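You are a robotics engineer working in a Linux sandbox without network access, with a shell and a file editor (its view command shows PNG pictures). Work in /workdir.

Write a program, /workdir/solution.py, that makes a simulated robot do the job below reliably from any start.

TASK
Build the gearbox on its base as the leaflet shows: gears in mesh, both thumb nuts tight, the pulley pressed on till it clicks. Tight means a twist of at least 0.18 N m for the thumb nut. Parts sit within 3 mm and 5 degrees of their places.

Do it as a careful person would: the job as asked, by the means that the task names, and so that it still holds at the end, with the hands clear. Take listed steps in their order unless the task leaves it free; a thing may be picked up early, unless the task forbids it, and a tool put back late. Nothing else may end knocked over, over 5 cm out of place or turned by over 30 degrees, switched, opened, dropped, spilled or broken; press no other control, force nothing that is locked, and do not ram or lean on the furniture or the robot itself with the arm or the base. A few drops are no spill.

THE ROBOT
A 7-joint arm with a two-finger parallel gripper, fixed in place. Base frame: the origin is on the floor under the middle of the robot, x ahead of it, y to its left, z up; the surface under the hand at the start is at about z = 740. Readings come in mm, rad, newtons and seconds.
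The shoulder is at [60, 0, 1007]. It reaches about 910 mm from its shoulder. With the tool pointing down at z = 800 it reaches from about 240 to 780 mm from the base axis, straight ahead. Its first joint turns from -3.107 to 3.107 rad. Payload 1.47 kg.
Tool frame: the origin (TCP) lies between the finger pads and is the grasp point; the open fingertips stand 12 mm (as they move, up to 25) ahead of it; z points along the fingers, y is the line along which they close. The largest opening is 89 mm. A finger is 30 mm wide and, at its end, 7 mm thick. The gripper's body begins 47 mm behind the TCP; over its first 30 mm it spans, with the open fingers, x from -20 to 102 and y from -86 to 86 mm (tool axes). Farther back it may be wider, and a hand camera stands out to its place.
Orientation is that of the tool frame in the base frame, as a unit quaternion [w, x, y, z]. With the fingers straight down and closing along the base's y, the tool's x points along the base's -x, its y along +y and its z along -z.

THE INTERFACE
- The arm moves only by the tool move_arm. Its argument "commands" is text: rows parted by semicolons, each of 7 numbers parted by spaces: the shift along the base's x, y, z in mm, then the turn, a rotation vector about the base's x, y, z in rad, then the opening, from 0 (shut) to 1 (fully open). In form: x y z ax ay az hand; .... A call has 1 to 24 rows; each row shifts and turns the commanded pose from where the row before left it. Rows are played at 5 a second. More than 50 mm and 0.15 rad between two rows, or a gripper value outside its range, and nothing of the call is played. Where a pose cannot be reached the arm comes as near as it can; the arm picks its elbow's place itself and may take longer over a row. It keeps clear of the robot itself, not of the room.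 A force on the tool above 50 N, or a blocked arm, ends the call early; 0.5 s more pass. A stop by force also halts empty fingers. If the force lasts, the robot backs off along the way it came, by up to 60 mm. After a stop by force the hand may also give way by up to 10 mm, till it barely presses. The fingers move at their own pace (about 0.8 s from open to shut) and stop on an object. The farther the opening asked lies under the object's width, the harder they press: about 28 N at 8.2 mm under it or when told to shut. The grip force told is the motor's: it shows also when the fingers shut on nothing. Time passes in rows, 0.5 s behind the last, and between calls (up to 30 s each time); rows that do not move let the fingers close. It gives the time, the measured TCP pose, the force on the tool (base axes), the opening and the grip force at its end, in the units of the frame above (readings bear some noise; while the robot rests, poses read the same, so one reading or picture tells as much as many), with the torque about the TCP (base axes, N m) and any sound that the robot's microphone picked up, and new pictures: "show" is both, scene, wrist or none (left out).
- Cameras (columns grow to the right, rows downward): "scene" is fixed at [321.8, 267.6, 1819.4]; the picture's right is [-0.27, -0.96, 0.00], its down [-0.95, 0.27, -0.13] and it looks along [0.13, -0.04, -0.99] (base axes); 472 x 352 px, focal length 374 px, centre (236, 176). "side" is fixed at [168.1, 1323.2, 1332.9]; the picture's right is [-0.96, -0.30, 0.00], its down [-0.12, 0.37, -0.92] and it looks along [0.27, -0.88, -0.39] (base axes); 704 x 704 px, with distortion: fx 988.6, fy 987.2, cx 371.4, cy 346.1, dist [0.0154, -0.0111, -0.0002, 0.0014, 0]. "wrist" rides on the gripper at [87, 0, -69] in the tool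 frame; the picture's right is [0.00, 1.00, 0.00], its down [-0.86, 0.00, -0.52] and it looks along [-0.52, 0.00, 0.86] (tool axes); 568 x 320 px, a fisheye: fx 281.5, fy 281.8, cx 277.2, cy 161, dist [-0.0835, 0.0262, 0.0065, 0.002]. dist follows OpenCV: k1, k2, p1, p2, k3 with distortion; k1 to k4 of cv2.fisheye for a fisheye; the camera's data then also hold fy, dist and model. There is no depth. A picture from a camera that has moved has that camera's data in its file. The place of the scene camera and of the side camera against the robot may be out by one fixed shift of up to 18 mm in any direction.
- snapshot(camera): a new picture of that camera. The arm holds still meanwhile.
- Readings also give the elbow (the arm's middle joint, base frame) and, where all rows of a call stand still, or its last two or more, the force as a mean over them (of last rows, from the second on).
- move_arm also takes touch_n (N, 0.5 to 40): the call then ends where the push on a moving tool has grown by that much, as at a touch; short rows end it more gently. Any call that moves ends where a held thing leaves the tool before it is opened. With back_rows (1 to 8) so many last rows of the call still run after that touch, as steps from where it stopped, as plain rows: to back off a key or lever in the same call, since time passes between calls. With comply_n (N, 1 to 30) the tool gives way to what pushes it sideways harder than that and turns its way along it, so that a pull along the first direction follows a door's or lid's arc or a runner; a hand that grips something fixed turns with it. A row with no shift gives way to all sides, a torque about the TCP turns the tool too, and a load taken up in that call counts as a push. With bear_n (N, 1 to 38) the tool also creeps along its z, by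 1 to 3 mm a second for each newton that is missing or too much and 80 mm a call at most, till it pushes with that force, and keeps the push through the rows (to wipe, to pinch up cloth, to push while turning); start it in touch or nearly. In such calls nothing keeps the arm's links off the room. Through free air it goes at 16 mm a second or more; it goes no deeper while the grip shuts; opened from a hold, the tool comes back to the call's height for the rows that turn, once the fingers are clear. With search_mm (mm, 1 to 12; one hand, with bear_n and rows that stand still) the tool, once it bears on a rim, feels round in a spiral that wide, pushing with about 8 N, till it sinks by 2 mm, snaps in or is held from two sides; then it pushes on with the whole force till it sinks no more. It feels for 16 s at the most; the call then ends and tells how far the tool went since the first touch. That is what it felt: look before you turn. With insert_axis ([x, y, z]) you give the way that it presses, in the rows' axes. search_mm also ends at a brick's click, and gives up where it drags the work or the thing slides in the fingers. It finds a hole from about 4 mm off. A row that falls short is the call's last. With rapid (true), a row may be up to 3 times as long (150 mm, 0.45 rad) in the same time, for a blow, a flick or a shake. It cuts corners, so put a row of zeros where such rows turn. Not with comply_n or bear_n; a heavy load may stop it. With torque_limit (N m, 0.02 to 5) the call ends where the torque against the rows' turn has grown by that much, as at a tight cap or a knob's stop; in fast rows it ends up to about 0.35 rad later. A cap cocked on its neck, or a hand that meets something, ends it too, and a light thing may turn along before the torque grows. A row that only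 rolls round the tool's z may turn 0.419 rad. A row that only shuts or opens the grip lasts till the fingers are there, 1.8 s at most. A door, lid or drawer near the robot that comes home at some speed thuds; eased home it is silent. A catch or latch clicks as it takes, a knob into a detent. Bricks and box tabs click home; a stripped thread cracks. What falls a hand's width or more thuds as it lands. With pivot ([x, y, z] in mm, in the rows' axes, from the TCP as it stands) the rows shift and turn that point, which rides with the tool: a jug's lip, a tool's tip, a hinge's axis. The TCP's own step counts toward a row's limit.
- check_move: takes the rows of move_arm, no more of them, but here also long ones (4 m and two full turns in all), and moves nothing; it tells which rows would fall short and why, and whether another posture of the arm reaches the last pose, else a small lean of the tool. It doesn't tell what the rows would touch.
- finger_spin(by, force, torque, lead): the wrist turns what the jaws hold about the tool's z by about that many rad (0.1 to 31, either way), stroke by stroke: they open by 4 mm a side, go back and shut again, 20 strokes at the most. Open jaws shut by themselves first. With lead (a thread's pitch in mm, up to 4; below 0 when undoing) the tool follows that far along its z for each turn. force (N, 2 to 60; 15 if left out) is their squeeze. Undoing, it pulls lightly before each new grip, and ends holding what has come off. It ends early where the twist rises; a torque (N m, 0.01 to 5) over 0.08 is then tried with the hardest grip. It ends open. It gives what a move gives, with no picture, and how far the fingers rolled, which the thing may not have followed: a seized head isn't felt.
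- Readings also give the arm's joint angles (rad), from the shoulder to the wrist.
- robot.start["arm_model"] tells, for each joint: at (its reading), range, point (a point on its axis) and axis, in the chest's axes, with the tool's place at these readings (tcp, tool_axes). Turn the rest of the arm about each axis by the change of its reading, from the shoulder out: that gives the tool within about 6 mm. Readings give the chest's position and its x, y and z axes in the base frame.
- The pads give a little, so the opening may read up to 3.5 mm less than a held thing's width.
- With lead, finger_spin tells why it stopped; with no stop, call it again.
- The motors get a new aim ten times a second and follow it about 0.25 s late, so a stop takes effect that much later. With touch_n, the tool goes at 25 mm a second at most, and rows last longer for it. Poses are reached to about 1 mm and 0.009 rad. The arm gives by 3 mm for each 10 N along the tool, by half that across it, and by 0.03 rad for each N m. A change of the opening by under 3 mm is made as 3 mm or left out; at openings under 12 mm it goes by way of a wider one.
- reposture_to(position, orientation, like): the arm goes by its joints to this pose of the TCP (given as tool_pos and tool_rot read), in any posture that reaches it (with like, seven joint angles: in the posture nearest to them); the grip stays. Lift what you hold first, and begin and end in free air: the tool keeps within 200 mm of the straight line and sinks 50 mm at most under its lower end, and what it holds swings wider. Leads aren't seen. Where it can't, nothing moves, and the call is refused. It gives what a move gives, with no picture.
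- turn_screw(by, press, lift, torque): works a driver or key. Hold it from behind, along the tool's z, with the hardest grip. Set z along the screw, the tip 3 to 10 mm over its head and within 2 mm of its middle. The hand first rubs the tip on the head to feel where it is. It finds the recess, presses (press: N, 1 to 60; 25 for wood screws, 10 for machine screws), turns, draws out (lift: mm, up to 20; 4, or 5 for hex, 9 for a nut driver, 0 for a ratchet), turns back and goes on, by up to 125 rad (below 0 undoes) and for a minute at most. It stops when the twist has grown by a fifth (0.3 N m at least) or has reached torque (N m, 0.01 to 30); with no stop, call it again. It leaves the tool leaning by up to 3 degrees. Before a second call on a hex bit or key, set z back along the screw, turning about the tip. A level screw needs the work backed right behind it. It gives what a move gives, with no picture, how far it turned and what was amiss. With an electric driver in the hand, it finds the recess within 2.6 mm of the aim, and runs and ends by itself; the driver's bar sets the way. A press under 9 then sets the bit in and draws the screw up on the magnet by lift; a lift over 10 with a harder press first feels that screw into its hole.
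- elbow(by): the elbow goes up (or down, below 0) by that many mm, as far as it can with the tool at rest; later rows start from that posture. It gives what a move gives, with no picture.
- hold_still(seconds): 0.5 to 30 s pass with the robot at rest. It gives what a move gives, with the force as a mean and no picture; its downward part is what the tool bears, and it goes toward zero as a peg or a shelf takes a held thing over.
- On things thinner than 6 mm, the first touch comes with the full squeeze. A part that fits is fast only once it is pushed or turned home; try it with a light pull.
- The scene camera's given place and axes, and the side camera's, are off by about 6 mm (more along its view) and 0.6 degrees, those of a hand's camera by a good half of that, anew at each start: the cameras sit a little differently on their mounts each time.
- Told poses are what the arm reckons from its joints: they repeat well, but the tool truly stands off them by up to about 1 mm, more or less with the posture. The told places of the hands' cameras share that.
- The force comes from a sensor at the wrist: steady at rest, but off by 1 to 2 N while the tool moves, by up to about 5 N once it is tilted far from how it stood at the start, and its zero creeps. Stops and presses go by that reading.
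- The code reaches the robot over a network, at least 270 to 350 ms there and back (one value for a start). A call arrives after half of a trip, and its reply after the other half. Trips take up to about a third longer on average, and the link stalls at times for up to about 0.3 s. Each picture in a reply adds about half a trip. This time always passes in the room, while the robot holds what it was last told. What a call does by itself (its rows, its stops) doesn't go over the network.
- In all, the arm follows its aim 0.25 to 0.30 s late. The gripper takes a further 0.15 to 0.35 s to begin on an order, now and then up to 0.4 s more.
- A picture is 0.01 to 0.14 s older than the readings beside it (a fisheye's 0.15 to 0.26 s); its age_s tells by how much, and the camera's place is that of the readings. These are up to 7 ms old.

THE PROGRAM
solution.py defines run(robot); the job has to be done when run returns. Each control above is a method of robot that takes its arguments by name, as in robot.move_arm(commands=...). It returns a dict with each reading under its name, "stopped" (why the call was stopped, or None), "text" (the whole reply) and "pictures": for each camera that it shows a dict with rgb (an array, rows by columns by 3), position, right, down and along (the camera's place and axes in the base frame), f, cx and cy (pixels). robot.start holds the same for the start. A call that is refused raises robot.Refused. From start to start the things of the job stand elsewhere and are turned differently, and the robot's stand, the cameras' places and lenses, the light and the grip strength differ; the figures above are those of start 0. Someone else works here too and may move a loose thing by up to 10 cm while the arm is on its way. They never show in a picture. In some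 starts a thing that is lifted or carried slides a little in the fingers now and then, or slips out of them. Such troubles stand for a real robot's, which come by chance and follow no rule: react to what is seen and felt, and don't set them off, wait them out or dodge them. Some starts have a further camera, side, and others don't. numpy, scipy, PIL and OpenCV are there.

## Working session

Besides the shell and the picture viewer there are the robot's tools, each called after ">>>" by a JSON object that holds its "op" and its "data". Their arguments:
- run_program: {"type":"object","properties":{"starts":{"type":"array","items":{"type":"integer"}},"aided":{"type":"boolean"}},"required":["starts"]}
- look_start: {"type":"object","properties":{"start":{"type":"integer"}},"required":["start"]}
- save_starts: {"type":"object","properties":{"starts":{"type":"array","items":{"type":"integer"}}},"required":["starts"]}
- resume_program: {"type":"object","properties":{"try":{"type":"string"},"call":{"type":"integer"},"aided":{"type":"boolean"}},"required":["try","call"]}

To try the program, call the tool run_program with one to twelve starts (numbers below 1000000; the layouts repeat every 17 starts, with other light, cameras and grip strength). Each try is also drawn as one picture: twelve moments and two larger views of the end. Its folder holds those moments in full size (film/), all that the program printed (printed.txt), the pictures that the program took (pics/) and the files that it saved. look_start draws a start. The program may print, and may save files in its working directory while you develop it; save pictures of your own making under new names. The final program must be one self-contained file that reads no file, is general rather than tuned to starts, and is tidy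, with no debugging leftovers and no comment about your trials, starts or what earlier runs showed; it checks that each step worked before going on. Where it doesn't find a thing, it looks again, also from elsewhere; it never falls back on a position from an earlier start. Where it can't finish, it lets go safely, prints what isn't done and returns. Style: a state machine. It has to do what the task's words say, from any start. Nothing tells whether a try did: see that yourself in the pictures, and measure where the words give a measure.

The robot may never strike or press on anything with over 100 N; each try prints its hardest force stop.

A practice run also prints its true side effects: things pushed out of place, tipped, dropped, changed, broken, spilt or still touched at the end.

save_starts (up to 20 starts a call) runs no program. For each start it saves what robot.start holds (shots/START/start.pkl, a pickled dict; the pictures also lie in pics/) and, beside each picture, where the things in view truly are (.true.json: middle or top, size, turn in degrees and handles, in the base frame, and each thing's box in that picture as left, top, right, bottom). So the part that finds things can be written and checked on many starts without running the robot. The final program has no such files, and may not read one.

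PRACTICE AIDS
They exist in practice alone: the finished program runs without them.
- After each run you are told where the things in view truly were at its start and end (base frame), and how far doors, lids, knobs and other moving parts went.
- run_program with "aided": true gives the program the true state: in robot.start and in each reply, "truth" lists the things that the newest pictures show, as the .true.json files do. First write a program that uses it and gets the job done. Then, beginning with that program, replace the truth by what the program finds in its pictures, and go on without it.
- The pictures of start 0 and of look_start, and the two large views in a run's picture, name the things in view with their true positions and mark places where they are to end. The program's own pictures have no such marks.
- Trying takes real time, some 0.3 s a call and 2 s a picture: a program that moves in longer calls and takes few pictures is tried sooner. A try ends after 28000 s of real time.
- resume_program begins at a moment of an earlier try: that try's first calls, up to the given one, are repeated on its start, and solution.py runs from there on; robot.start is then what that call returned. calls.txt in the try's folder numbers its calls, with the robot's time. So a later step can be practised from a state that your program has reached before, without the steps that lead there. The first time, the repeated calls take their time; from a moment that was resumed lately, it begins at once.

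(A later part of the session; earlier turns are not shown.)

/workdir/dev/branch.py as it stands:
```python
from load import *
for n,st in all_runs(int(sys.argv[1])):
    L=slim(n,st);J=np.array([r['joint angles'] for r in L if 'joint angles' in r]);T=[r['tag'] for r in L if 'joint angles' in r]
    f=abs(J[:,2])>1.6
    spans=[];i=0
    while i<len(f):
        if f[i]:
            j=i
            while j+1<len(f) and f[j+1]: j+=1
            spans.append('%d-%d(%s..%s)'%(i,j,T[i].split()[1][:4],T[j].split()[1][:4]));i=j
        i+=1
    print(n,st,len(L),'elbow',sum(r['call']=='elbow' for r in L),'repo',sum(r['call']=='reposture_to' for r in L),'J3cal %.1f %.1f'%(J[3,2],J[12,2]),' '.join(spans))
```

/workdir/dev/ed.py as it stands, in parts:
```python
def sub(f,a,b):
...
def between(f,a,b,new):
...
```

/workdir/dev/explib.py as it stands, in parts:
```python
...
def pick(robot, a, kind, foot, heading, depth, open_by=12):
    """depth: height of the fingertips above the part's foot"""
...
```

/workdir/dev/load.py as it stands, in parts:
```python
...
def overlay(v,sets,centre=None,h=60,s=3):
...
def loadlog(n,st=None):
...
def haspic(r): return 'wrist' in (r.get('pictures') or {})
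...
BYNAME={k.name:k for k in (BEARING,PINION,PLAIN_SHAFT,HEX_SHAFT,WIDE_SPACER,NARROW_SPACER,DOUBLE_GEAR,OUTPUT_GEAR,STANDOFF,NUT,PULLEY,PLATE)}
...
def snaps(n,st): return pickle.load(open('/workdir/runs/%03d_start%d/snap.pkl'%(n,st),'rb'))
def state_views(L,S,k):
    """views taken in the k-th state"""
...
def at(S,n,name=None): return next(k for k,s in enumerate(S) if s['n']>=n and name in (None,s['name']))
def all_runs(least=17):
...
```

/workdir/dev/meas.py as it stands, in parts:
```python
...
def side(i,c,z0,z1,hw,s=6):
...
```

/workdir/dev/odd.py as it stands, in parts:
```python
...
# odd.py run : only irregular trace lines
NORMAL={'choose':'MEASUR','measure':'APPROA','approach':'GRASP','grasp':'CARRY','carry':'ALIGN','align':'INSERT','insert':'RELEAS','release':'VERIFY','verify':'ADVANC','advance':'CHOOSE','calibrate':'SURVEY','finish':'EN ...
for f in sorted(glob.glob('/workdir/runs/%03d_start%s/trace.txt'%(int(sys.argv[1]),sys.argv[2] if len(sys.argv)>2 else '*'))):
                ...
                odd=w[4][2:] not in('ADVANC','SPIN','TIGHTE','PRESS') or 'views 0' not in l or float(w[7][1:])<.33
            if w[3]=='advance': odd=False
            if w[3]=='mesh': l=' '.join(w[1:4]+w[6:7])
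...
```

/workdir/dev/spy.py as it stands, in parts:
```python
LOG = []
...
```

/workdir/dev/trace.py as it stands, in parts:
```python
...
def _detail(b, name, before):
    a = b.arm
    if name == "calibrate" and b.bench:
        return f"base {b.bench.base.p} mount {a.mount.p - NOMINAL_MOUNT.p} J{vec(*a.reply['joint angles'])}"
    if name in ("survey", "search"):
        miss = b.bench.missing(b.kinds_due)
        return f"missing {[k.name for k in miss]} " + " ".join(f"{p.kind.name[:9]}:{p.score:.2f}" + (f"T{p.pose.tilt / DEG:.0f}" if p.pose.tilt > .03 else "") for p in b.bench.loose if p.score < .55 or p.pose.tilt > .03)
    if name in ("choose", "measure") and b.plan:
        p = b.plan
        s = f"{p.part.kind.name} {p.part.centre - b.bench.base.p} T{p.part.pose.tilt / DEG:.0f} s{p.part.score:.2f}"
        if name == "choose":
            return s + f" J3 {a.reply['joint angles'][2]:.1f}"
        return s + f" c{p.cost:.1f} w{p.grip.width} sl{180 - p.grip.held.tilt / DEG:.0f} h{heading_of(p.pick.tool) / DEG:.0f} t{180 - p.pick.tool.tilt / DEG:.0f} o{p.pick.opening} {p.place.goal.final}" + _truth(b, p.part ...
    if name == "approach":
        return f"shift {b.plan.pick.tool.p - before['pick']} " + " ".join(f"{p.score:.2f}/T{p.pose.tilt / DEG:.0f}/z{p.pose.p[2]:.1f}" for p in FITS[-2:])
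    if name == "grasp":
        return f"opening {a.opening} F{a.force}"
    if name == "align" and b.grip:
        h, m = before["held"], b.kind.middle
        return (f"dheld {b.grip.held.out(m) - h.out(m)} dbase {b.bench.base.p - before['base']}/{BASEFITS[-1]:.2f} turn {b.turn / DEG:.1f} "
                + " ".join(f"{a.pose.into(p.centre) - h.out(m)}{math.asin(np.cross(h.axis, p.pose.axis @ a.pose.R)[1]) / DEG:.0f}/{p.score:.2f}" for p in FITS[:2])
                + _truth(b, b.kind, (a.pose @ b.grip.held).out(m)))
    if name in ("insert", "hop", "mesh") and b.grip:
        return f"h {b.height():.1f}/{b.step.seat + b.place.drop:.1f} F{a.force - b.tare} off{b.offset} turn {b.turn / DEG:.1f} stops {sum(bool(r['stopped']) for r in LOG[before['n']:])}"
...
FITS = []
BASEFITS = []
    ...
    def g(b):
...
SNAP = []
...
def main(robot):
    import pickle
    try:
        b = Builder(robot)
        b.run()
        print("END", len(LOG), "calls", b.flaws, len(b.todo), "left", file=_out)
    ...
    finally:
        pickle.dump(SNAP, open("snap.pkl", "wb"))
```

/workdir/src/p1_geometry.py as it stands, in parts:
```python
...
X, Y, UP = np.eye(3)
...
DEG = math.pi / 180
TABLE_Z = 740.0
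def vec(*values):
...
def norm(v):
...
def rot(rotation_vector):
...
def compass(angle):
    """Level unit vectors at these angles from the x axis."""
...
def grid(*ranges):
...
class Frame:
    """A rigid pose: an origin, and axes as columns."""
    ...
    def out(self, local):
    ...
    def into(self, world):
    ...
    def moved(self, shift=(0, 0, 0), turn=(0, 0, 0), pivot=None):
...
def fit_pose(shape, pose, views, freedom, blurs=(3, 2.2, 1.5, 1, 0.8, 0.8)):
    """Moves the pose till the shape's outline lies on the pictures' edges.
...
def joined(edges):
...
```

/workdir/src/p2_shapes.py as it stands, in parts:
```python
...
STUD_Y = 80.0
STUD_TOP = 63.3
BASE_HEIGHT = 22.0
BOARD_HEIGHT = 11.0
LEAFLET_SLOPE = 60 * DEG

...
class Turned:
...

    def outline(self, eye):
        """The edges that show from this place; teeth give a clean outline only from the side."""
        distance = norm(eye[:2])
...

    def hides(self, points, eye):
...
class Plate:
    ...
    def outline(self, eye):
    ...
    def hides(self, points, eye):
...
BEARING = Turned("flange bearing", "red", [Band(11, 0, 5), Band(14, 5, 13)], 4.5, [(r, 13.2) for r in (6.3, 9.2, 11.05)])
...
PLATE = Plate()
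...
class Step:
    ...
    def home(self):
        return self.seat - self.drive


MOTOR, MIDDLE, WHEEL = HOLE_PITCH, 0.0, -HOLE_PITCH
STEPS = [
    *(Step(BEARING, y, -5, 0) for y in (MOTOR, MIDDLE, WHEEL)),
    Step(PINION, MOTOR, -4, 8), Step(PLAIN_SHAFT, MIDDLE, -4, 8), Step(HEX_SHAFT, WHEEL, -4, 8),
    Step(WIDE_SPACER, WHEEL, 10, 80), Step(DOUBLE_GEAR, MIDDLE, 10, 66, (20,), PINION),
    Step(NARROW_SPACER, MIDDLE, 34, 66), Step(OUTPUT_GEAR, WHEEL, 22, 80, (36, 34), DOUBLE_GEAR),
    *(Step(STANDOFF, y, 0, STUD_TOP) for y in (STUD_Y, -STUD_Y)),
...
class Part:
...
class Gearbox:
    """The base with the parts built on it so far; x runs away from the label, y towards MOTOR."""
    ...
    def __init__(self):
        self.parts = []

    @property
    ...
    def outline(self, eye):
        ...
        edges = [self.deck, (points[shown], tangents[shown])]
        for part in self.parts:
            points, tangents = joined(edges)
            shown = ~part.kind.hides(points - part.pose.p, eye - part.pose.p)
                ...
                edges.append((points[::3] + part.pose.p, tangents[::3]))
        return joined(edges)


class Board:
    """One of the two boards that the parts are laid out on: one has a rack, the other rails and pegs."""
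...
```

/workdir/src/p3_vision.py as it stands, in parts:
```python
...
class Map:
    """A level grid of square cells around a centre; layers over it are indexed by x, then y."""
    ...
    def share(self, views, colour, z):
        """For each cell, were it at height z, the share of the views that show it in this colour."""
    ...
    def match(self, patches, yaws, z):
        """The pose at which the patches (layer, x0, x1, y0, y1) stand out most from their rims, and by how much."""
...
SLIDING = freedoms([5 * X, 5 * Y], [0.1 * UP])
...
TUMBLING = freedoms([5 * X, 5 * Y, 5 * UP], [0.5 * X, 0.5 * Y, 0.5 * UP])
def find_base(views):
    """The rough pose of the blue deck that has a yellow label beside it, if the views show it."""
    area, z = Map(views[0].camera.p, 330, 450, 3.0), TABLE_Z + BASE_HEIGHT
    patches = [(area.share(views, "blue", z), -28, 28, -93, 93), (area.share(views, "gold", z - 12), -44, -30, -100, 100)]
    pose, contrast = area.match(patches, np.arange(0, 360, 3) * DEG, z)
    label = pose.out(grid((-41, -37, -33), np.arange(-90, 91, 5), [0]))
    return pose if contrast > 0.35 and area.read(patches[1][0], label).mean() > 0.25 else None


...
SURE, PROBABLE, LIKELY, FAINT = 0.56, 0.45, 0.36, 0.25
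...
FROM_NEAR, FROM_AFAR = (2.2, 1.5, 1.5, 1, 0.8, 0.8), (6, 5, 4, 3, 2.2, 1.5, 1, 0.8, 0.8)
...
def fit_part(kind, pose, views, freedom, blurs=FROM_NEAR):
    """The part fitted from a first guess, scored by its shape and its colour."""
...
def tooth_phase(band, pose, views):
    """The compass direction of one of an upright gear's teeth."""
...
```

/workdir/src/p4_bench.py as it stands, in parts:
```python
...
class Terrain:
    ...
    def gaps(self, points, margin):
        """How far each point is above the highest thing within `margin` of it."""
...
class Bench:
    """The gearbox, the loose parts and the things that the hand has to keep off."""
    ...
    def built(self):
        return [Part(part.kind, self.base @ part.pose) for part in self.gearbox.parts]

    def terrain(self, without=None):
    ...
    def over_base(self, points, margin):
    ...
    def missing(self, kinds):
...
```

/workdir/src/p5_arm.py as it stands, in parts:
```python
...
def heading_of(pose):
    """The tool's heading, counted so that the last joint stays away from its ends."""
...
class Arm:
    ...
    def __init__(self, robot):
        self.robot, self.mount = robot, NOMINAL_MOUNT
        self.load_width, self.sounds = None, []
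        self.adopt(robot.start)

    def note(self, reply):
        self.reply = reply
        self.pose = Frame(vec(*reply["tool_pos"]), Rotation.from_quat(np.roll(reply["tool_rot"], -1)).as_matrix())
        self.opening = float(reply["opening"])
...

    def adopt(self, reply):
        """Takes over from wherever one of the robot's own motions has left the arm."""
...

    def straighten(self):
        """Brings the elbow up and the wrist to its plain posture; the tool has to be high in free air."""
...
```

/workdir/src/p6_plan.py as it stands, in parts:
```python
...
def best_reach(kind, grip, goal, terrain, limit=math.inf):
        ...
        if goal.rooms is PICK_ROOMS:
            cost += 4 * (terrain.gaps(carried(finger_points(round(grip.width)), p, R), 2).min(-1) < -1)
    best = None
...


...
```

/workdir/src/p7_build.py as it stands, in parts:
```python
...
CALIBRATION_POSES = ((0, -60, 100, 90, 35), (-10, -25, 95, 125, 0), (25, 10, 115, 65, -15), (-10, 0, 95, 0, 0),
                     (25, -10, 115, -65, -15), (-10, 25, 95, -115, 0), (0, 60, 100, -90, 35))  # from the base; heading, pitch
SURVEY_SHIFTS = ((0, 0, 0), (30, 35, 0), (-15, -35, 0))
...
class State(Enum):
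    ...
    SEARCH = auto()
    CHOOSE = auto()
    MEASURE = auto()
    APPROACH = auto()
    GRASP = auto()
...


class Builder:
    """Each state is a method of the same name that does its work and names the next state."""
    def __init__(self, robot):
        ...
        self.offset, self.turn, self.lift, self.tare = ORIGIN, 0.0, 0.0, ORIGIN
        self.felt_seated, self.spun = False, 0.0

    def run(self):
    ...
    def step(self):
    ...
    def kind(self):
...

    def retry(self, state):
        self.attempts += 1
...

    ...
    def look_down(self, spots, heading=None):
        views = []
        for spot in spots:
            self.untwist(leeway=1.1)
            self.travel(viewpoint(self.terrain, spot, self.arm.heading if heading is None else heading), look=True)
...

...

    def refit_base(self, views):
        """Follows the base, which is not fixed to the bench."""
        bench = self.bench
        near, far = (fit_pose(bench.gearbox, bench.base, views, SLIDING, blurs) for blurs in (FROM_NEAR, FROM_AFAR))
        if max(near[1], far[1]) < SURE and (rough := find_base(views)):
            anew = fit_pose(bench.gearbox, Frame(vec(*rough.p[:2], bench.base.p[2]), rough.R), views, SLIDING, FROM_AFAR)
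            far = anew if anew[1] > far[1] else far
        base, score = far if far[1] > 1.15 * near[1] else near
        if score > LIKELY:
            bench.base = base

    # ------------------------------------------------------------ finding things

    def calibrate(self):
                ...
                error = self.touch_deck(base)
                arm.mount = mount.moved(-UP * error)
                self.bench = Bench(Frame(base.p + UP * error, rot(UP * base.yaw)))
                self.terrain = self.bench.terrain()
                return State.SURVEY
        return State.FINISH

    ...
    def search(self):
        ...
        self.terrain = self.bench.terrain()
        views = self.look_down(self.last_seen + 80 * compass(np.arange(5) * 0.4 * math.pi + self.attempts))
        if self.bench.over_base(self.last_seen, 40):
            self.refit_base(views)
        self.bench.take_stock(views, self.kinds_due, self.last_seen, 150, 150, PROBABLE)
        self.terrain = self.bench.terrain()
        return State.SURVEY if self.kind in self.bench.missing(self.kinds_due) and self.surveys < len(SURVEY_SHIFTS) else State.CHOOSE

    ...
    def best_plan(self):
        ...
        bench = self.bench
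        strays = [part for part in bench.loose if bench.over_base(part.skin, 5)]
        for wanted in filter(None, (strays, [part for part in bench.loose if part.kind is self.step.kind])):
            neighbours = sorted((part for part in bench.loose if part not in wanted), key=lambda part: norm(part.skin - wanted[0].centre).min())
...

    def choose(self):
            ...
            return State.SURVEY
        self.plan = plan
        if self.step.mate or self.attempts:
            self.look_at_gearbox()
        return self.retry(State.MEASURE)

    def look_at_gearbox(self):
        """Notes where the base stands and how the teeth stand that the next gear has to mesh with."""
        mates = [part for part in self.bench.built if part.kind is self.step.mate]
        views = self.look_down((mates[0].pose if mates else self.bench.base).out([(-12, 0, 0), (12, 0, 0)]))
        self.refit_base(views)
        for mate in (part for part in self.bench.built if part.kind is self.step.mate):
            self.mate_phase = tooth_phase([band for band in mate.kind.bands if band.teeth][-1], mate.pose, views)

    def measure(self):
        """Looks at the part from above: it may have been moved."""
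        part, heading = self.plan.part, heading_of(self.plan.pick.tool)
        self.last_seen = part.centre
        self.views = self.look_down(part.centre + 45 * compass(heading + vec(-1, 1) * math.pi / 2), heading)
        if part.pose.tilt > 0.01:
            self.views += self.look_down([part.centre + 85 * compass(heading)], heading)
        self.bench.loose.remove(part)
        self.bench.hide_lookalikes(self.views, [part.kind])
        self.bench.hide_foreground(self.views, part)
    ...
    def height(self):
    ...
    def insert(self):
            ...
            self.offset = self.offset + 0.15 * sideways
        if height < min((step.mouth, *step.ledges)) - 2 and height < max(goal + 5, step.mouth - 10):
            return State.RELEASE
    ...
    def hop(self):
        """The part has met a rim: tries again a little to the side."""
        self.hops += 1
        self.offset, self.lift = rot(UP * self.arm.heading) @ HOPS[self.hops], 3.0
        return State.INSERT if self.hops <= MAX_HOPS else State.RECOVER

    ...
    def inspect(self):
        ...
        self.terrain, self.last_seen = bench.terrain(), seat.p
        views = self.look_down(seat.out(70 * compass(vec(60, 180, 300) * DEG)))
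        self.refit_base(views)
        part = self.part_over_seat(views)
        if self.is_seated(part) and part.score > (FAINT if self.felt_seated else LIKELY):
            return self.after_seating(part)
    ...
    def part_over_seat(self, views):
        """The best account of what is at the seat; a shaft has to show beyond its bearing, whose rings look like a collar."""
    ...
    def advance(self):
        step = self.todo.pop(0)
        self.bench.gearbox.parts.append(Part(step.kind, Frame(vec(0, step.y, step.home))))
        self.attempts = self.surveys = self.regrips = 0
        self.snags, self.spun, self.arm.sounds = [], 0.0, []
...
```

View /workdir/view/a.png

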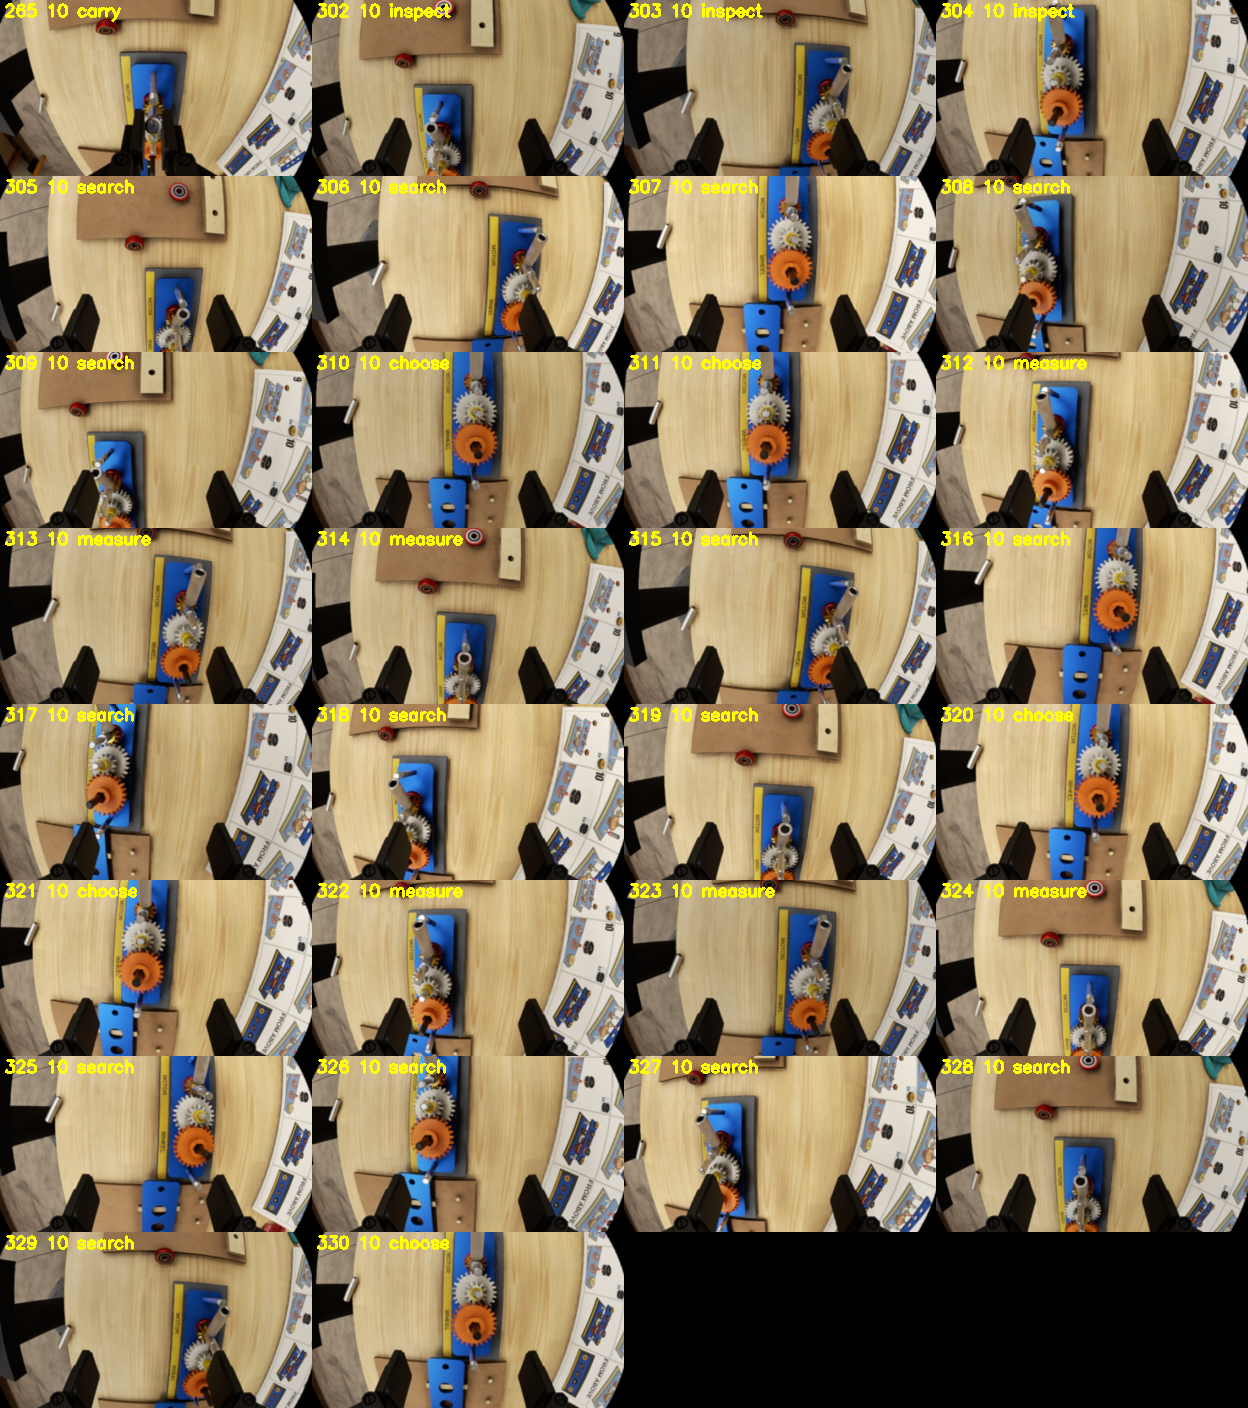

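```bash
cd /workdir/dev && export OMP_NUM_THREADS=1 OPENBLAS_NUM_THREADS=1 && cat ed.py build.sh && cat > e.py <<'E'
from ed import *
# told heights levelled on the deck
sub(5,'''        self.load_width, self.sounds = None, []
''','''        self.load_width, self.sounds, self.height_error = None, [], 0.0
''')
sub(5,'''Frame(vec(*reply["tool_pos"]), Rotation''','''Frame(reply["tool_pos"] - UP * self.height_error, Rotation''')
sub(7,'''                arm.mount = mount.moved(-UP * error)
                self.bench = Bench(Frame(base.p + UP * error, rot(UP * base.yaw)))
''','''                arm.mount = mount.moved(-UP * error)
                arm.height_error = base.p[2] + error - DECK_Z
                arm.adopt(arm.reply)
                self.bench = Bench(Frame(vec(*base.p[:2], DECK_Z), rot(UP * base.yaw)))
''')
sub(2,'''BASE_HEIGHT = 22.0
''','''BASE_HEIGHT = 22.0
DECK_Z = TABLE_Z + BASE_HEIGHT
''')
sub(3,'''    area, z = Map(views[0].camera.p, 330, 450, 3.0), TABLE_Z + BASE_HEIGHT
    patches = [(area.share(views, "blue", z), -28, 28, -93, 93), (area.share(views, "gold", z - 12), -44, -30, -100, 100)]
    pose, contrast = area.match(patches, np.arange(0, 360, 3) * DEG, z)
''','''    area = Map(views[0].camera.p, 330, 450, 3.0)
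    patches = [(area.share(views, "blue", DECK_Z), -28, 28, -93, 93), (area.share(views, "gold", DECK_Z - 12), -44, -30, -100, 100)]
    pose, contrast = area.match(patches, np.arange(0, 360, 3) * DEG, DECK_Z)
''')
sub(7,'''            views = []
            for *offset, heading, pitch in CALIBRATION_POSES:
''','''            views = []
            for *offset, heading, pitch in CALIBRATION_POSES[::arm.easy_turn()]:
''')
sub(5,'''    def straighten(self):''','''    def easy_turn(self):
        """The sense, 1 or -1, in which turning the tool takes the twist out of the shoulder."""
        return 1 if self.reply["joint angles"][2] > 0 else -1

    def straighten(self):''')
# base refit
between(7,'    def refit_base(self, views):','    # ------------------------------------------------------------ finding things','''    def refit_base(self, views):
        """Follows the base, which is not fixed to the bench; only views from above can tell one of its holes from the next."""
        bench = self.bench
        near, far = (fit_pose(bench.gearbox, bench.base, views, SLIDING, blurs) for blurs in (FROM_NEAR, FROM_AFAR))
        if len(views) > 1 and max(near[1], far[1]) < 0.7 and (rough := find_base(views)):
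            far = max(far, fit_pose(bench.gearbox, rough, views, SLIDING, FROM_AFAR), key=lambda fit: fit[1])
        base, score = far if far[1] > 1.15 * near[1] else near
        if score > LIKELY:
            bench.base = base

''')
# hops
sub(7,'height < max(goal + 5, step.mouth - 10):','height < max(goal + 5, step.mouth - 10 - self.hops):')
sub(7,'''        """The part has met a rim: tries again a little to the side."""''','''        """The part has met a rim: tries again a little to the side, but only a few times if no rim should be at that height."""''')
sub(7,'''HOPS[self.hops], 3.0
        return State.INSERT if self.hops <= MAX_HOPS else State.RECOVER''','''HOPS[self.hops], 3.0
        return State.INSERT if self.hops <= (MAX_HOPS if abs(self.height() - self.step.mouth) < 4 else 3) else State.RECOVER''')
sub(6,'cost += 4 * (terrain.gaps(','cost += 9 * (terrain.gaps(')
# measure from other places on each attempt
between(7,'''        """Looks at the part from above: it may have been moved."""''','''        self.bench.loose.remove(part)
        self.bench.hide_lookalikes''','''        """Looks at the part from above, on each attempt from other sides: it may have been moved."""
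        part, heading = self.plan.part, heading_of(self.plan.pick.tool)
        sides = [-45 * Y, 45 * Y] + [85 * X] * (part.pose.tilt > 0.01)
        self.last_seen = part.centre
        self.views = self.look_down(Frame(part.centre, rot(UP * (heading + self.attempts - 1))).out(sides), heading)
''')
# review
sub(7,'''    CHOOSE = auto()
''','''    CHOOSE = auto()
    REVIEW = auto()
''')
between(7,'''        self.plan = plan
        if self.step.mate or self.attempts:''','    def measure(self):','''        self.plan = plan
        return self.retry(State.REVIEW if self.step.mate or self.attempts or self.disturbed else State.MEASURE)

    def review(self):
        """Notes where the base stands, how the teeth stand that the next gear has to mesh with, and whether a step has come undone."""
        bench, mate = self.bench, next((step for step in STEPS if step.kind is self.step.mate), None)
        views = self.look_down(bench.base.out(grid((-12, 12), [mate.y if mate else MIDDLE], [0])))
        self.refit_base(views)
        if mate:
            self.mate_phase = tooth_phase([band for band in mate.kind.bands if band.teeth][-1], bench.base @ mate.pose, views)
        if self.disturbed and not bench.strays:
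            self.disturbed = self.felt_seated = False
            if lost := bench.lost_step(views):
                self.schedule(self.todo + [lost])
                return State.INSPECT
        return State.MEASURE

''')
sub(7,'''        self.felt_seated, self.spun = False, 0.0
''','''        self.felt_seated, self.disturbed, self.spun = False, False, 0.0
''')
sub(7,'''        if self.bench.over_base(self.last_seen, 40):
            self.refit_base(views)
''','''        if self.bench.over_base(self.last_seen, 40):
            self.disturbed = True
            self.refit_base(views)
''')
sub(7,'''        return State.SURVEY if self.kind in self.bench.missing(self.kinds_due) and self.surveys < len(SURVEY_SHIFTS) else State.CHOOSE''',
'''        still_missing = {self.kind, self.step.kind} & set(self.bench.missing(self.kinds_due))
        return State.SURVEY if still_missing and self.surveys < len(SURVEY_SHIFTS) else State.CHOOSE''')
sub(7,'''        strays = [part for part in bench.loose if bench.over_base(part.skin, 5)]
        for wanted in filter(None, (strays, ''','''        for wanted in filter(None, (bench.strays, ''')
sub(7,'''        step = self.todo.pop(0)
        self.bench.gearbox.parts.append(Part(step.kind, Frame(vec(0, step.y, step.home))))
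''','''        self.schedule(self.todo[1:])
''')
sub(7,'''    def retry(self, state):''','''    def schedule(self, steps):
        self.todo = [step for step in STEPS if step in steps]
        self.bench.gearbox.done = [step for step in STEPS if step not in steps]

    def retry(self, state):''')
sub(2,'''        return self.seat - self.drive
''','''        return self.seat - self.drive

    @property
    def pose(self):
        return Frame(vec(0, self.y, self.home))
''')
between(2,'''        self.parts = []
''','''    def outline(self, eye):
        points, tangents = self.label''','''        self.done = []

    @property
    def solids(self):
        return self.bare + [step.pose.out(solid) for step in self.done for solid in step.kind.solids]

''')
between(2,'''        for part in self.parts:
            points, tangents = joined(edges)''','''        return joined(edges)


class Board''','''        for step in self.done:
            points, tangents = joined(edges)
            shown = ~step.kind.hides(points - step.pose.p, eye - step.pose.p)
            edges = [(points[shown], tangents[shown])]
            if step.kind in (BEARING, PLATE):
                points, tangents = step.kind.outline(eye - step.pose.p)
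                edges.append((points[::3] + step.pose.p, tangents[::3]))
''')
sub(4,'''        return [Part(part.kind, self.base @ part.pose) for part in self.gearbox.parts]
''','''        return [Part(step.kind, self.base @ step.pose) for step in self.gearbox.done]

    @property
    def strays(self):
        return [part for part in self.loose if self.over_base(part.skin, 5)]

    def lost_step(self, views):
        """A step whose part no longer shows at the top of its stack; once the plate is on, it holds everything."""
        tops = {step.y: step for step in self.gearbox.done if not any(part.kind is PLATE for part in self.built)}
        return next((step for step in tops.values() if fit_part(step.kind, self.base @ step.pose, views, TUMBLING).score < FAINT), None)
''')
E
python3 e.py; grep -n "gearbox.parts\|\.parts\b" ../src/*.py *.py | grep -v "^e.py\|^e1.py" | cut -c1-150; sed -n 1,110p ../src/p1_geometry.py
```

```text
def sub(f,a,b):
    f=__import__('glob').glob('/workdir/src/p%d*'%f)[0] if isinstance(f,int) else f
    s=open(f).read(); assert s.count(a)==1,(f,s.count(a),a); open(f,'w').write(s.replace(a,b))
def between(f,a,b,new):
    f=__import__('glob').glob('/workdir/src/p%d*'%f)[0]
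    s=open(f).read(); assert s.count(a)==1,(f,s.count(a),a); i=s.index(a); j=s.index(b,i+1) if b else len(s); open(f,'w').write(s[:i]+new+s[j:])
#!/bin/bash
# build.sh final | [dev files]
cd /workdir
if [ "$1" == final ]; then cat src/p*.py > solution.py; else cat src/p*.py "$@" dev/spy.py > solution.py; fi
python3 -c "import ast;ast.parse(open('/workdir/solution.py').read())" && wc -l solution.py
date
det2.py:14:        B.gearbox.parts=[Part(t.kind,Frame(vec(0,t.y,t.home))) for t in STEPS[:s['step']]]
det3.py:14:        B.gearbox.parts=[Part(t.kind,Frame(vec(0,t.y,t.home))) for t in STEPS[:s['step']]]
lie1.py:10:    B.gearbox.parts=[Part(t.kind,Frame(vec(0,t.y,t.home))) for t in STEPS[:s]]
lie4.py:14:    B.gearbox.parts=[Part(t.kind,Frame(vec(0,t.y,t.home))) for t in STEPS[:stepno]]
load.py:55:    b.gearbox.parts=[Part(t.kind,Frame(vec(0,t.y,t.home))) for t in STEPS[:s['step']]]
"""Builds the gearbox of the leaflet with the wrist camera and the wrist force sensor.

Lengths are in mm, angles in rad, forces in N. A tool pose is a TCP position, a heading (the
compass direction of the camera side of the hand) and a pitch (0 with the fingers straight down).
"""
import contextlib
import itertools
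import math
from collections import Counter
from dataclasses import dataclass, field, replace
from enum import Enum, auto
from functools import cached_property, lru_cache

import cv2
import numpy as np
from scipy.optimize import minimize
from scipy.spatial.transform import Rotation

# ---------------------------------------------------------------- geometry

X, Y, UP = np.eye(3)
ORIGIN = np.zeros(3)
DEG = math.pi / 180
TABLE_Z = 740.0


def vec(*values):
    return np.array(values, float)


def norm(v):
    return np.linalg.norm(v, axis=-1)


def unit(v):
    return v / (np.linalg.norm(v, axis=-1, keepdims=True) + 1e-12)


def dot(a, b):
    return np.sum(a * b, -1)


def rot(rotation_vector):
    return Rotation.from_rotvec(rotation_vector).as_matrix()


def rotvec(matrix):
    return Rotation.from_matrix(matrix).as_rotvec()


def wrap(angle, period=2 * math.pi):
    return (angle + period / 2) % period - period / 2


def compass(angle):
    """Level unit vectors at these angles from the x axis."""
    return np.stack([np.cos(angle), np.sin(angle), np.zeros_like(angle, float)], -1)


def bearing_of(v):
    return math.atan2(v[1], v[0])


def swing(a, b):
    """The shortest rotation that takes the direction a to the direction b."""
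    axis = np.cross(a, b)
    if norm(axis) < 1e-9:
        axis = 1e-9 * np.cross(a, (1.0, 0.1, 0.0))
    return rot(axis / norm(axis) * math.atan2(norm(axis), a @ b))


def disc(radius):
    return cv2.getStructuringElement(cv2.MORPH_ELLIPSE, (2 * round(radius) + 1,) * 2)


def grid(*ranges):
    return np.stack(np.meshgrid(*ranges, indexing="ij"), -1).reshape(-1, len(ranges)).astype(float)


@dataclass(frozen=True, eq=False)
class Frame:
    """A rigid pose: an origin, and axes as columns."""
    p: np.ndarray
    R: np.ndarray = field(default_factory=lambda: np.eye(3))

    def out(self, local):
        return np.asarray(local, float) @ self.R.T + self.p

    def into(self, world):
        return (np.asarray(world, float) - self.p) @ self.R

    def __matmul__(self, other):
        return Frame(self.out(other.p), self.R @ other.R)

    def inverse(self):
        return Frame(-self.p @ self.R, self.R.T)

    def moved(self, shift=(0, 0, 0), turn=(0, 0, 0), pivot=None):
        turned, pivot = rot(turn), self.p if pivot is None else pivot
        return Frame(pivot + turned @ (self.p - pivot) + shift, turned @ self.R)

    @property
    def axis(self):
        return self.R[:, 2]

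    @cached_property
    def tilt(self):
        return math.acos(np.clip(self.R[2, 2], -1, 1))

    @property
```

```bash
cd /workdir/dev && export OMP_NUM_THREADS=1 OPENBLAS_NUM_THREADS=1 && sed -i 's/gearbox.parts=\[Part(t.kind,Frame(vec(0,t.y,t.home))) for t in \(STEPS\[:.*\]\)\]$/gearbox.done=\1/' det2.py det3.py lie1.py lie4.py load.py && grep -h "gearbox.done" det2.py lie4.py load.py && cat > e.py <<'E'
from ed import *
sub(7,'arm.height_error = base','arm.height_error += base')
sub('/workdir/dev/trace.py','''        pickle.dump(SNAP, open("snap.pkl", "wb"))''','''        pickle.dump(SNAP, open("snap.pkl", "wb"))
        for r in LOG[SNAP[1]["n"]:]:
            r["tool_pos"] = list(r["tool_pos"] - UP * b.arm.height_error)''')
sub('/workdir/dev/trace.py','''return f"base {b.bench.base.p} mount''','''return f"base {b.bench.base.p + UP * a.height_error} mount''')
sub('/workdir/dev/trace.py','''    if name == "grasp":''','''    if name == "review":
        return f"dbase {b.bench.base.p - before['base']}/{BASEFITS[-1]:.2f} " + " ".join(f"{p.kind.name[:6]}:{p.score:.2f}" for p in FITS)
    if name == "grasp":''')
sub('/workdir/dev/odd.py',"NORMAL={","NORMAL={'review':'MEASUR',")
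sub('/workdir/dev/odd.py',"            if w[3]=='advance': odd=False","            if w[3]=='advance' or w[4]=='->REVIEW': odd=False\n            if w[3]=='review': odd|=max(map(abs,nums('dbase')))>1.3")
E
python3 e.py; cat > det4.py <<'E'
from load import *
from collections import defaultdict
D=defaultdict(list)
for n,st in all_runs(29)[int(sys.argv[1])::2]:
    L=pickle.load(open('/workdir/runs/%03d_start%d/log.pkl'%(n,st),'rb'));S=snaps(n,st)
    for k,s in enumerate(S[:-1]):
        R=[r for r in L[s['n']:S[k+1]['n']] if haspic(r)]
        if s['name'] in('choose','review') and len(R)==2:
            for r in R: p=r['pictures']['wrist'];p['rgb']=cv2.imdecode(p.pop('png'),-1)
            V=state_views(L,S,k)
            B=Builder.__new__(Builder);B.bench=b=Bench(Frame(*s['base']));b.gearbox.done=STEPS[:s['step']]
            b.loose=[Part(BYNAME[n],Frame(p,R)) for n,p,R in s['loose']]
            B.refit_base(V);d=b.base.p-S[k+1]['base'][0]
            if norm(d)>1: print(n,st,s['n'],'base',d)
            if s['step']<=12 and not b.strays:
                for t in {t.y:t for t in b.gearbox.done}.values():
                    D[t.kind.name].append((fit_part(t.kind,b.base@t.pose,V,TUMBLING).score,n,st,s['n']))
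for k,x in D.items():
    x.sort();print(k,len(x),np.percentile([a[0] for a in x],[10,50]),' '.join('%.2f(%d/%d#%d)'%a for a in x[:6]))
E
python3 det4.py 0 > /tmp/a & python3 det4.py 1 > /tmp/b; wait; cat /tmp/a /tmp/b
```

```text
        B.gearbox.done=STEPS[:s['step']]
    B.gearbox.done=STEPS[:stepno]
    b.gearbox.done=STEPS[:s['step']]
flange bearing 66 [0.79 0.89] 0.04(32/211#211) 0.06(32/225#114) 0.06(32/225#80) 0.08(32/211#122) 0.20(32/211#211) 0.71(32/211#122)
pinion shaft 59 [0.59 0.69] 0.45(31/208#129) 0.49(32/220#331) 0.51(30/198#216) 0.56(32/225#227) 0.57(32/225#246) 0.58(32/225#301)
plain shaft 28 [0.71 0.79] 0.66(31/208#129) 0.69(32/220#228) 0.71(32/220#286) 0.72(30/198#201) 0.72(32/220#317) 0.74(32/213#175)
hex shaft 5 [0.66 0.7 ] 0.65(32/220#317) 0.66(32/213#175) 0.70(30/198#201) 0.72(29/189#153) 0.75(29/189#134)
wide spacer 33 [0.41 0.5 ] 0.36(31/208#154) 0.39(31/208#129) 0.41(32/220#397) 0.41(32/225#301) 0.43(32/220#378) 0.44(31/204#112)
double gear 2 [0.71 0.79] 0.69(32/220#363) 0.89(29/189#217)
narrow spacer 24 [0.45 0.54] 0.37(32/220#378) 0.42(32/220#397) 0.45(32/211#494) 0.45(31/208#154) 0.48(32/225#280) 0.49(31/200#150)
output gear 8 [0.69 0.74] 0.64(32/225#364) 0.72(29/192#305) 0.72(32/211#479) 0.74(30/198#385) 0.74(32/211#448) 0.75(32/213#275)
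long standoff 5 [0.27 0.52] 0.11(32/211#494) 0.51(30/198#385) 0.52(32/225#364) 0.57(30/198#385) 0.58(32/211#479)
flange bearing 54 [0.83 0.89] 0.79(29/188#176) 0.81(32/212#99) 0.82(32/221#151) 0.83(32/212#99) 0.83(32/212#99) 0.83(29/190#128)
pinion shaft 69 [0.6 0.7] 0.48(29/193#153) 0.51(32/221#206) 0.51(29/188#221) 0.55(32/212#185) 0.58(31/207#110) 0.59(32/221#151)
plain shaft 26 [0.73 0.78] 0.69(32/212#185) 0.70(29/190#271) 0.73(29/193#153) 0.73(30/195#206) 0.74(32/221#206) 0.75(29/188#176)
hex shaft 5 [0.67 0.71] 0.66(29/188#206) 0.68(30/199#217) 0.71(32/221#193) 0.73(31/203#120) 0.82(30/197#202)
wide spacer 41 [0.44 0.49] 0.37(29/188#252) 0.42(32/221#272) 0.43(29/190#302) 0.44(31/207#135) 0.44(32/226#176) 0.45(29/188#221)
double gear 7 [0.69 0.78] 0.63(29/190#302) 0.72(32/212#211) 0.74(32/226#207) 0.78(29/188#252) 0.78(32/216#217) 0.79(30/199#265)
narrow spacer 26 [0.48 0.55] 0.42(29/190#351) 0.45(29/193#255) 0.48(29/193#237) 0.49(32/221#272) 0.51(29/193#185) 0.52(32/212#224)
output gear 9 [0.64 0.69] 0.62(29/193#237) 0.64(29/193#255) 0.66(29/190#382) 0.66(29/190#351) 0.69(32/216#318) 0.70(32/216#286)
long standoff 6 [0.12 0.38] 0.12(29/193#255) 0.13(29/190#382) 0.28(29/188#324) 0.49(29/193#237) 0.52(32/216#318) 0.58(29/188#324)
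```

```bash
cd /workdir/dev && export OMP_NUM_THREADS=1 OPENBLAS_NUM_THREADS=1 && cat > t1.py <<'E'
from load import *
L=loadlog(32,211);S=snaps(32,211);ims=[]
for n in(122,211):
  k=at(S,n,'choose');s=S[k];V=state_views(L,S,k);g=Gearbox();g.done=STEPS[:s['step']]
  for dz in(0,2.4):
    b=Frame(*s['base']).moved(UP*dz)
    R=[fit_pose(g,b,V,SLIDING,bl) for bl in (FROM_NEAR,FROM_AFAR)]
    rough=find_base(V);print(n,dz,'rough',rough and rough.p-b.p)
    if rough: R.append(fit_pose(g,Frame(vec(*rough.p[:2],b.p[2]),rough.R),V,SLIDING,FROM_AFAR))
    for p,sc in R: print('   ',p.p-S[1]['base'][0],round(p.yaw/DEG,1),round(sc,2))
  ims+=[overlay(V[0],[p.out(g.outline(p.into(V[0].camera.p))[0]) for p in (R[0][0],R[-1][0])],s=2)]
cv2.imwrite('/workdir/view/a.png',np.vstack(ims))
E
python3 t1.py
```

```text
122 0 rough [2.68 3.52 1.25]
    [  2.01 -43.1    0.  ] 0.4 0.47
    [  2.14 -46.92   0.  ] 0.5 0.48
    [  2.16 -44.65   0.  ] 0.4 0.5
122 2.4 rough [ 2.68  3.52 -1.15]
    [  2.01 -42.93   2.4 ] 0.5 0.49
    [  2.25 -46.43   2.4 ] 0.4 0.47
    [  2.3  -45.04   2.4 ] 0.5 0.49
211 0 rough [ 2.48 10.22  1.25]
    [  4.15 -44.54   0.  ] 1.2 0.39
    [  4.98 -49.51   0.  ] 2.0 0.55
    [  4.38 -31.47   0.  ] 2.0 0.5
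211 2.4 rough [ 2.48 10.22 -1.15]
    [  3.53 -43.99   2.4 ] 1.8 0.31
    [  5.13 -48.4    2.4 ] 2.0 0.59
    [  4.62 -33.84   2.4 ] 2.0 0.54
```

```bash
cd /workdir/dev && export OMP_NUM_THREADS=1 OPENBLAS_NUM_THREADS=1 && cat > e.py <<'E'
from ed import *
between(7,'    def refit_base(self, views):','    # ------------------------------------------------------------ finding things','''    def refit_base(self, views, guess=None):
        """Follows the base, which is not fixed to the bench, and tells how well it fits."""
        bench = self.bench
        near = fit_pose(bench.gearbox, bench.base, views, SLIDING, FROM_NEAR)
        far = fit_pose(bench.gearbox, guess or bench.base, views, SLIDING, FROM_AFAR)
        base, score = far if far[1] > 1.15 * near[1] else near
        if score > LIKELY:
            bench.base = base
        return score

    def look_at_gearbox(self, spots):
        """Views from over these spots; a base that they show elsewhere is sought from over both its ends."""
        views = self.look_down(spots)
        if self.refit_base(views) < 0.66:
            wider = views + self.look_down(self.bench.base.out([90 * Y, -90 * Y]))
            self.refit_base(wider, find_base(wider))
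        return views

''')
sub(7,'''        views = self.look_down(self.last_seen + 80 * compass(np.arange(5) * 0.4 * math.pi + self.attempts))
        if self.bench.over_base(self.last_seen, 40):
            self.disturbed = True
            self.refit_base(views)
''','''        spots = self.last_seen + 80 * compass(np.arange(5) * 0.4 * math.pi + self.attempts)
        at_gearbox = self.bench.over_base(self.last_seen, 40)
        views = self.look_at_gearbox(spots) if at_gearbox else self.look_down(spots)
        self.disturbed |= at_gearbox
''')
sub(7,'''        views = self.look_down(bench.base.out(grid((-12, 12), [mate.y if mate else MIDDLE], [0])))
        self.refit_base(views)
''','''        views = self.look_at_gearbox(bench.base.out(grid((-12, 12), [mate.y if mate else MIDDLE], [0])))
''')
sub(7,'''        views = self.look_down(seat.out(70 * compass(vec(60, 180, 300) * DEG)))
        self.refit_base(views)
        part = self.part_over_seat(views)
''','''        part = self.part_over_seat(self.look_at_gearbox(seat.out(70 * compass(vec(60, 180, 300) * DEG))))
''')
sub(4,'''        """A step whose part no longer shows at the top of its stack; once the plate is on, it holds everything."""
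        tops = {step.y: step for step in self.gearbox.done if not any(part.kind is PLATE for part in self.built)}
''','''        """A step whose part no longer shows at the top of its stack; the studs and the plate keep theirs safe."""
        done = self.gearbox.done
        tops = {step.y: step for step in done if abs(step.y) < STUD_Y and all(other.kind is not PLATE for other in done)}
''')
E
python3 e.py; cat det3.py; cat > t2.py <<'E'
from load import *
from collections import defaultdict
D=defaultdict(list)
for n,st in all_runs(30)[int(sys.argv[1])::2]:
    L=pickle.load(open('/workdir/runs/%03d_start%d/log.pkl'%(n,st),'rb'));S=snaps(n,st)
    for k,s in enumerate(S[:-1]):
        R=[r for r in L[s['n']:S[k+1]['n']] if haspic(r)]
        if s['name'] in('choose','inspect') and len(R)>=2:
            for r in R: p=r['pictures']['wrist'];p['rgb']=cv2.imdecode(p.pop('png'),-1)
            V=state_views(L,S,k)
            B=Builder.__new__(Builder);B.bench=b=Bench(Frame(*s['base']));b.gearbox.done=STEPS[:s['step']]
            D[s['name']].append((B.refit_base(V),n,st,s['n']))
            b0=b.base
            if k%3==0 and st!=211:
              b.base=b0.moved(Y*np.random.choice([-38,-20,12,38]));D['shifted'].append((-B.refit_base(V),n,st,s['n']))
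for k,x in D.items():
    x.sort();print(k,len(x),np.percentile([a[0] for a in x],[10,50]),' '.join('%.2f(%d/%d#%d)'%a for a in x[:8]))
E
python3 t2.py 0 > /tmp/a & python3 t2.py 1 > /tmp/b; wait; cat /tmp/a /tmp/b
```

```text
# replay INSPECT and MEASURE states against the truth: det3.py i|m least_run | run/start ...
from load import *
from multiprocessing import Pool
MODE=sys.argv[1]
def job(a):
    n,st=a;cv2.setNumThreads(1);S=snaps(n,st)
    ks=[k for k,s in enumerate(S[:-1]) if s['name']==('inspect' if MODE=='i' else 'measure')]
    if not ks: return ''
    L=loadlog(n,st);B=Bench(Frame(*S[1]['base']));o=''
    for k in ks:
        s=S[k];V=state_views(L,S,k)
        if len(V)<2: continue
        B.base=Frame(*S[k+1]['base']);B.loose=[Part(BYNAME[n],Frame(p,R),0.6) for n,p,R in s['loose']]
        B.gearbox.done=STEPS[:s['step']]
        b=Builder.__new__(Builder);b.bench=B;b.todo=STEPS[s['step']:]
        T=[t for r in L[s['n']:S[k+1]['n']] for t in r.get('truth') or []]
        def err(p): return min([norm(p.centre-x['centre']) for x in T if x['name']==p.kind.name] or [-1])
        if MODE=='i':
            p=b.part_over_seat(V);there=0<=err(Part(p.kind,b.seat_at(b.step.seat)))<3
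            o+=f" #{s['n']} {p.kind.name[:5]} {p.score:.2f} {'S' if b.is_seated(p) else 'u'}{'S' if there else 'u'} e{err(p):.0f},"
        else:
            c=np.mean([v.camera.p for v in V[:2]],0);p=min(B.loose,key=lambda p:norm((p.centre-c)[:2]));B.loose.remove(p)
            B.hide_lookalikes(V,[p.kind]);f0=[v.free.sum() for v in V];a=refine(p.kind,p.pose,V)
            B.hide_foreground(V,p)
            if f0!=[v.free.sum() for v in V]:
                q=refine(p.kind,p.pose,V);o+=f" #{s['n']} {p.kind.name[:5]} {a.score:.2f} e{err(a):.0f}>{q.score:.2f} e{err(q):.0f},"
    return f'{n}/{st}'+o+'\n' if o else ''
if __name__=='__main__':
    A=[tuple(map(int,a.split('/'))) for a in sys.argv[2:] if '/' in a] or all_runs(int(sys.argv[2]))
    for r in Pool(2).imap(job,A): print(r,end='',flush=True)
choose 111 [0.69 0.81] 0.20(32/220#481) 0.47(32/211#122) 0.55(32/211#211) 0.57(32/211#999) 0.62(30/198#252) 0.64(32/211#696) 0.64(32/211#636) 0.64(32/211#941)
shifted 34 [-0.69 -0.59] -0.81(31/200#150) -0.72(32/225#332) -0.69(30/198#364) -0.69(30/198#385) -0.68(30/194#93) -0.68(31/202#111) -0.66(32/225#142) -0.65(30/196#109)
inspect 31 [0.62 0.78] 0.44(32/211#545) 0.44(32/213#315) 0.54(32/220#455) 0.62(32/211#427) 0.62(32/211#73) 0.64(30/198#244) 0.68(32/211#297) 0.71(30/198#319)
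choose 105 [0.81 0.84] 0.73(32/221#226) 0.76(30/197#277) 0.78(30/199#99) 0.78(32/221#206) 0.79(32/226#347) 0.81(31/205#231) 0.81(32/212#185) 0.81(32/212#257)
shifted 55 [-0.64 -0.59] -0.72(31/201#157) -0.71(30/199#303) -0.65(32/226#511) -0.65(30/197#134) -0.65(30/199#450) -0.64(31/203#135) -0.64(32/216#318) -0.63(30/195#190)
inspect 34 [0.71 0.82] 0.40(32/212#441) 0.42(31/209#217) 0.70(32/212#113) 0.71(30/197#274) 0.72(32/212#302) 0.76(32/216#245) 0.77(32/221#255) 0.78(30/197#348)
```

```bash
cd /workdir/dev && export OMP_NUM_THREADS=1 OPENBLAS_NUM_THREADS=1 && cat > e.py <<'E'
from ed import *
sub(7,'self.refit_base(views) < 0.66','self.refit_base(views) < 0.71')
sub(7,'''        if score > LIKELY:
            bench.base = base''','''        if score > (SURE if guess else LIKELY):
            bench.base = base''')
E
python3 e.py; cd /workdir; dev/build.sh final; python3 dev/names.py | grep -v "unused local"; dev/build.sh dev/trace.py; cp -r src bak/src_k
```

```text
2101 solution.py
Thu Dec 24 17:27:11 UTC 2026
unused globals ['run']
unread attrs set() uncalled {'verify', 'calibrate', 'survey', 'measure', 'carry', 'mesh', 'align', 'advance', 'tighten', 'hop', '__init__', 'set_down', 'press', 'grasp', 'inspect', '__matmul__', 'recover', 'insert', 'spin', 'review', 'choose', 'approach', 'search', 'release', 'finish'}
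2275 solution.py
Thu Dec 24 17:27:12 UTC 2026
```

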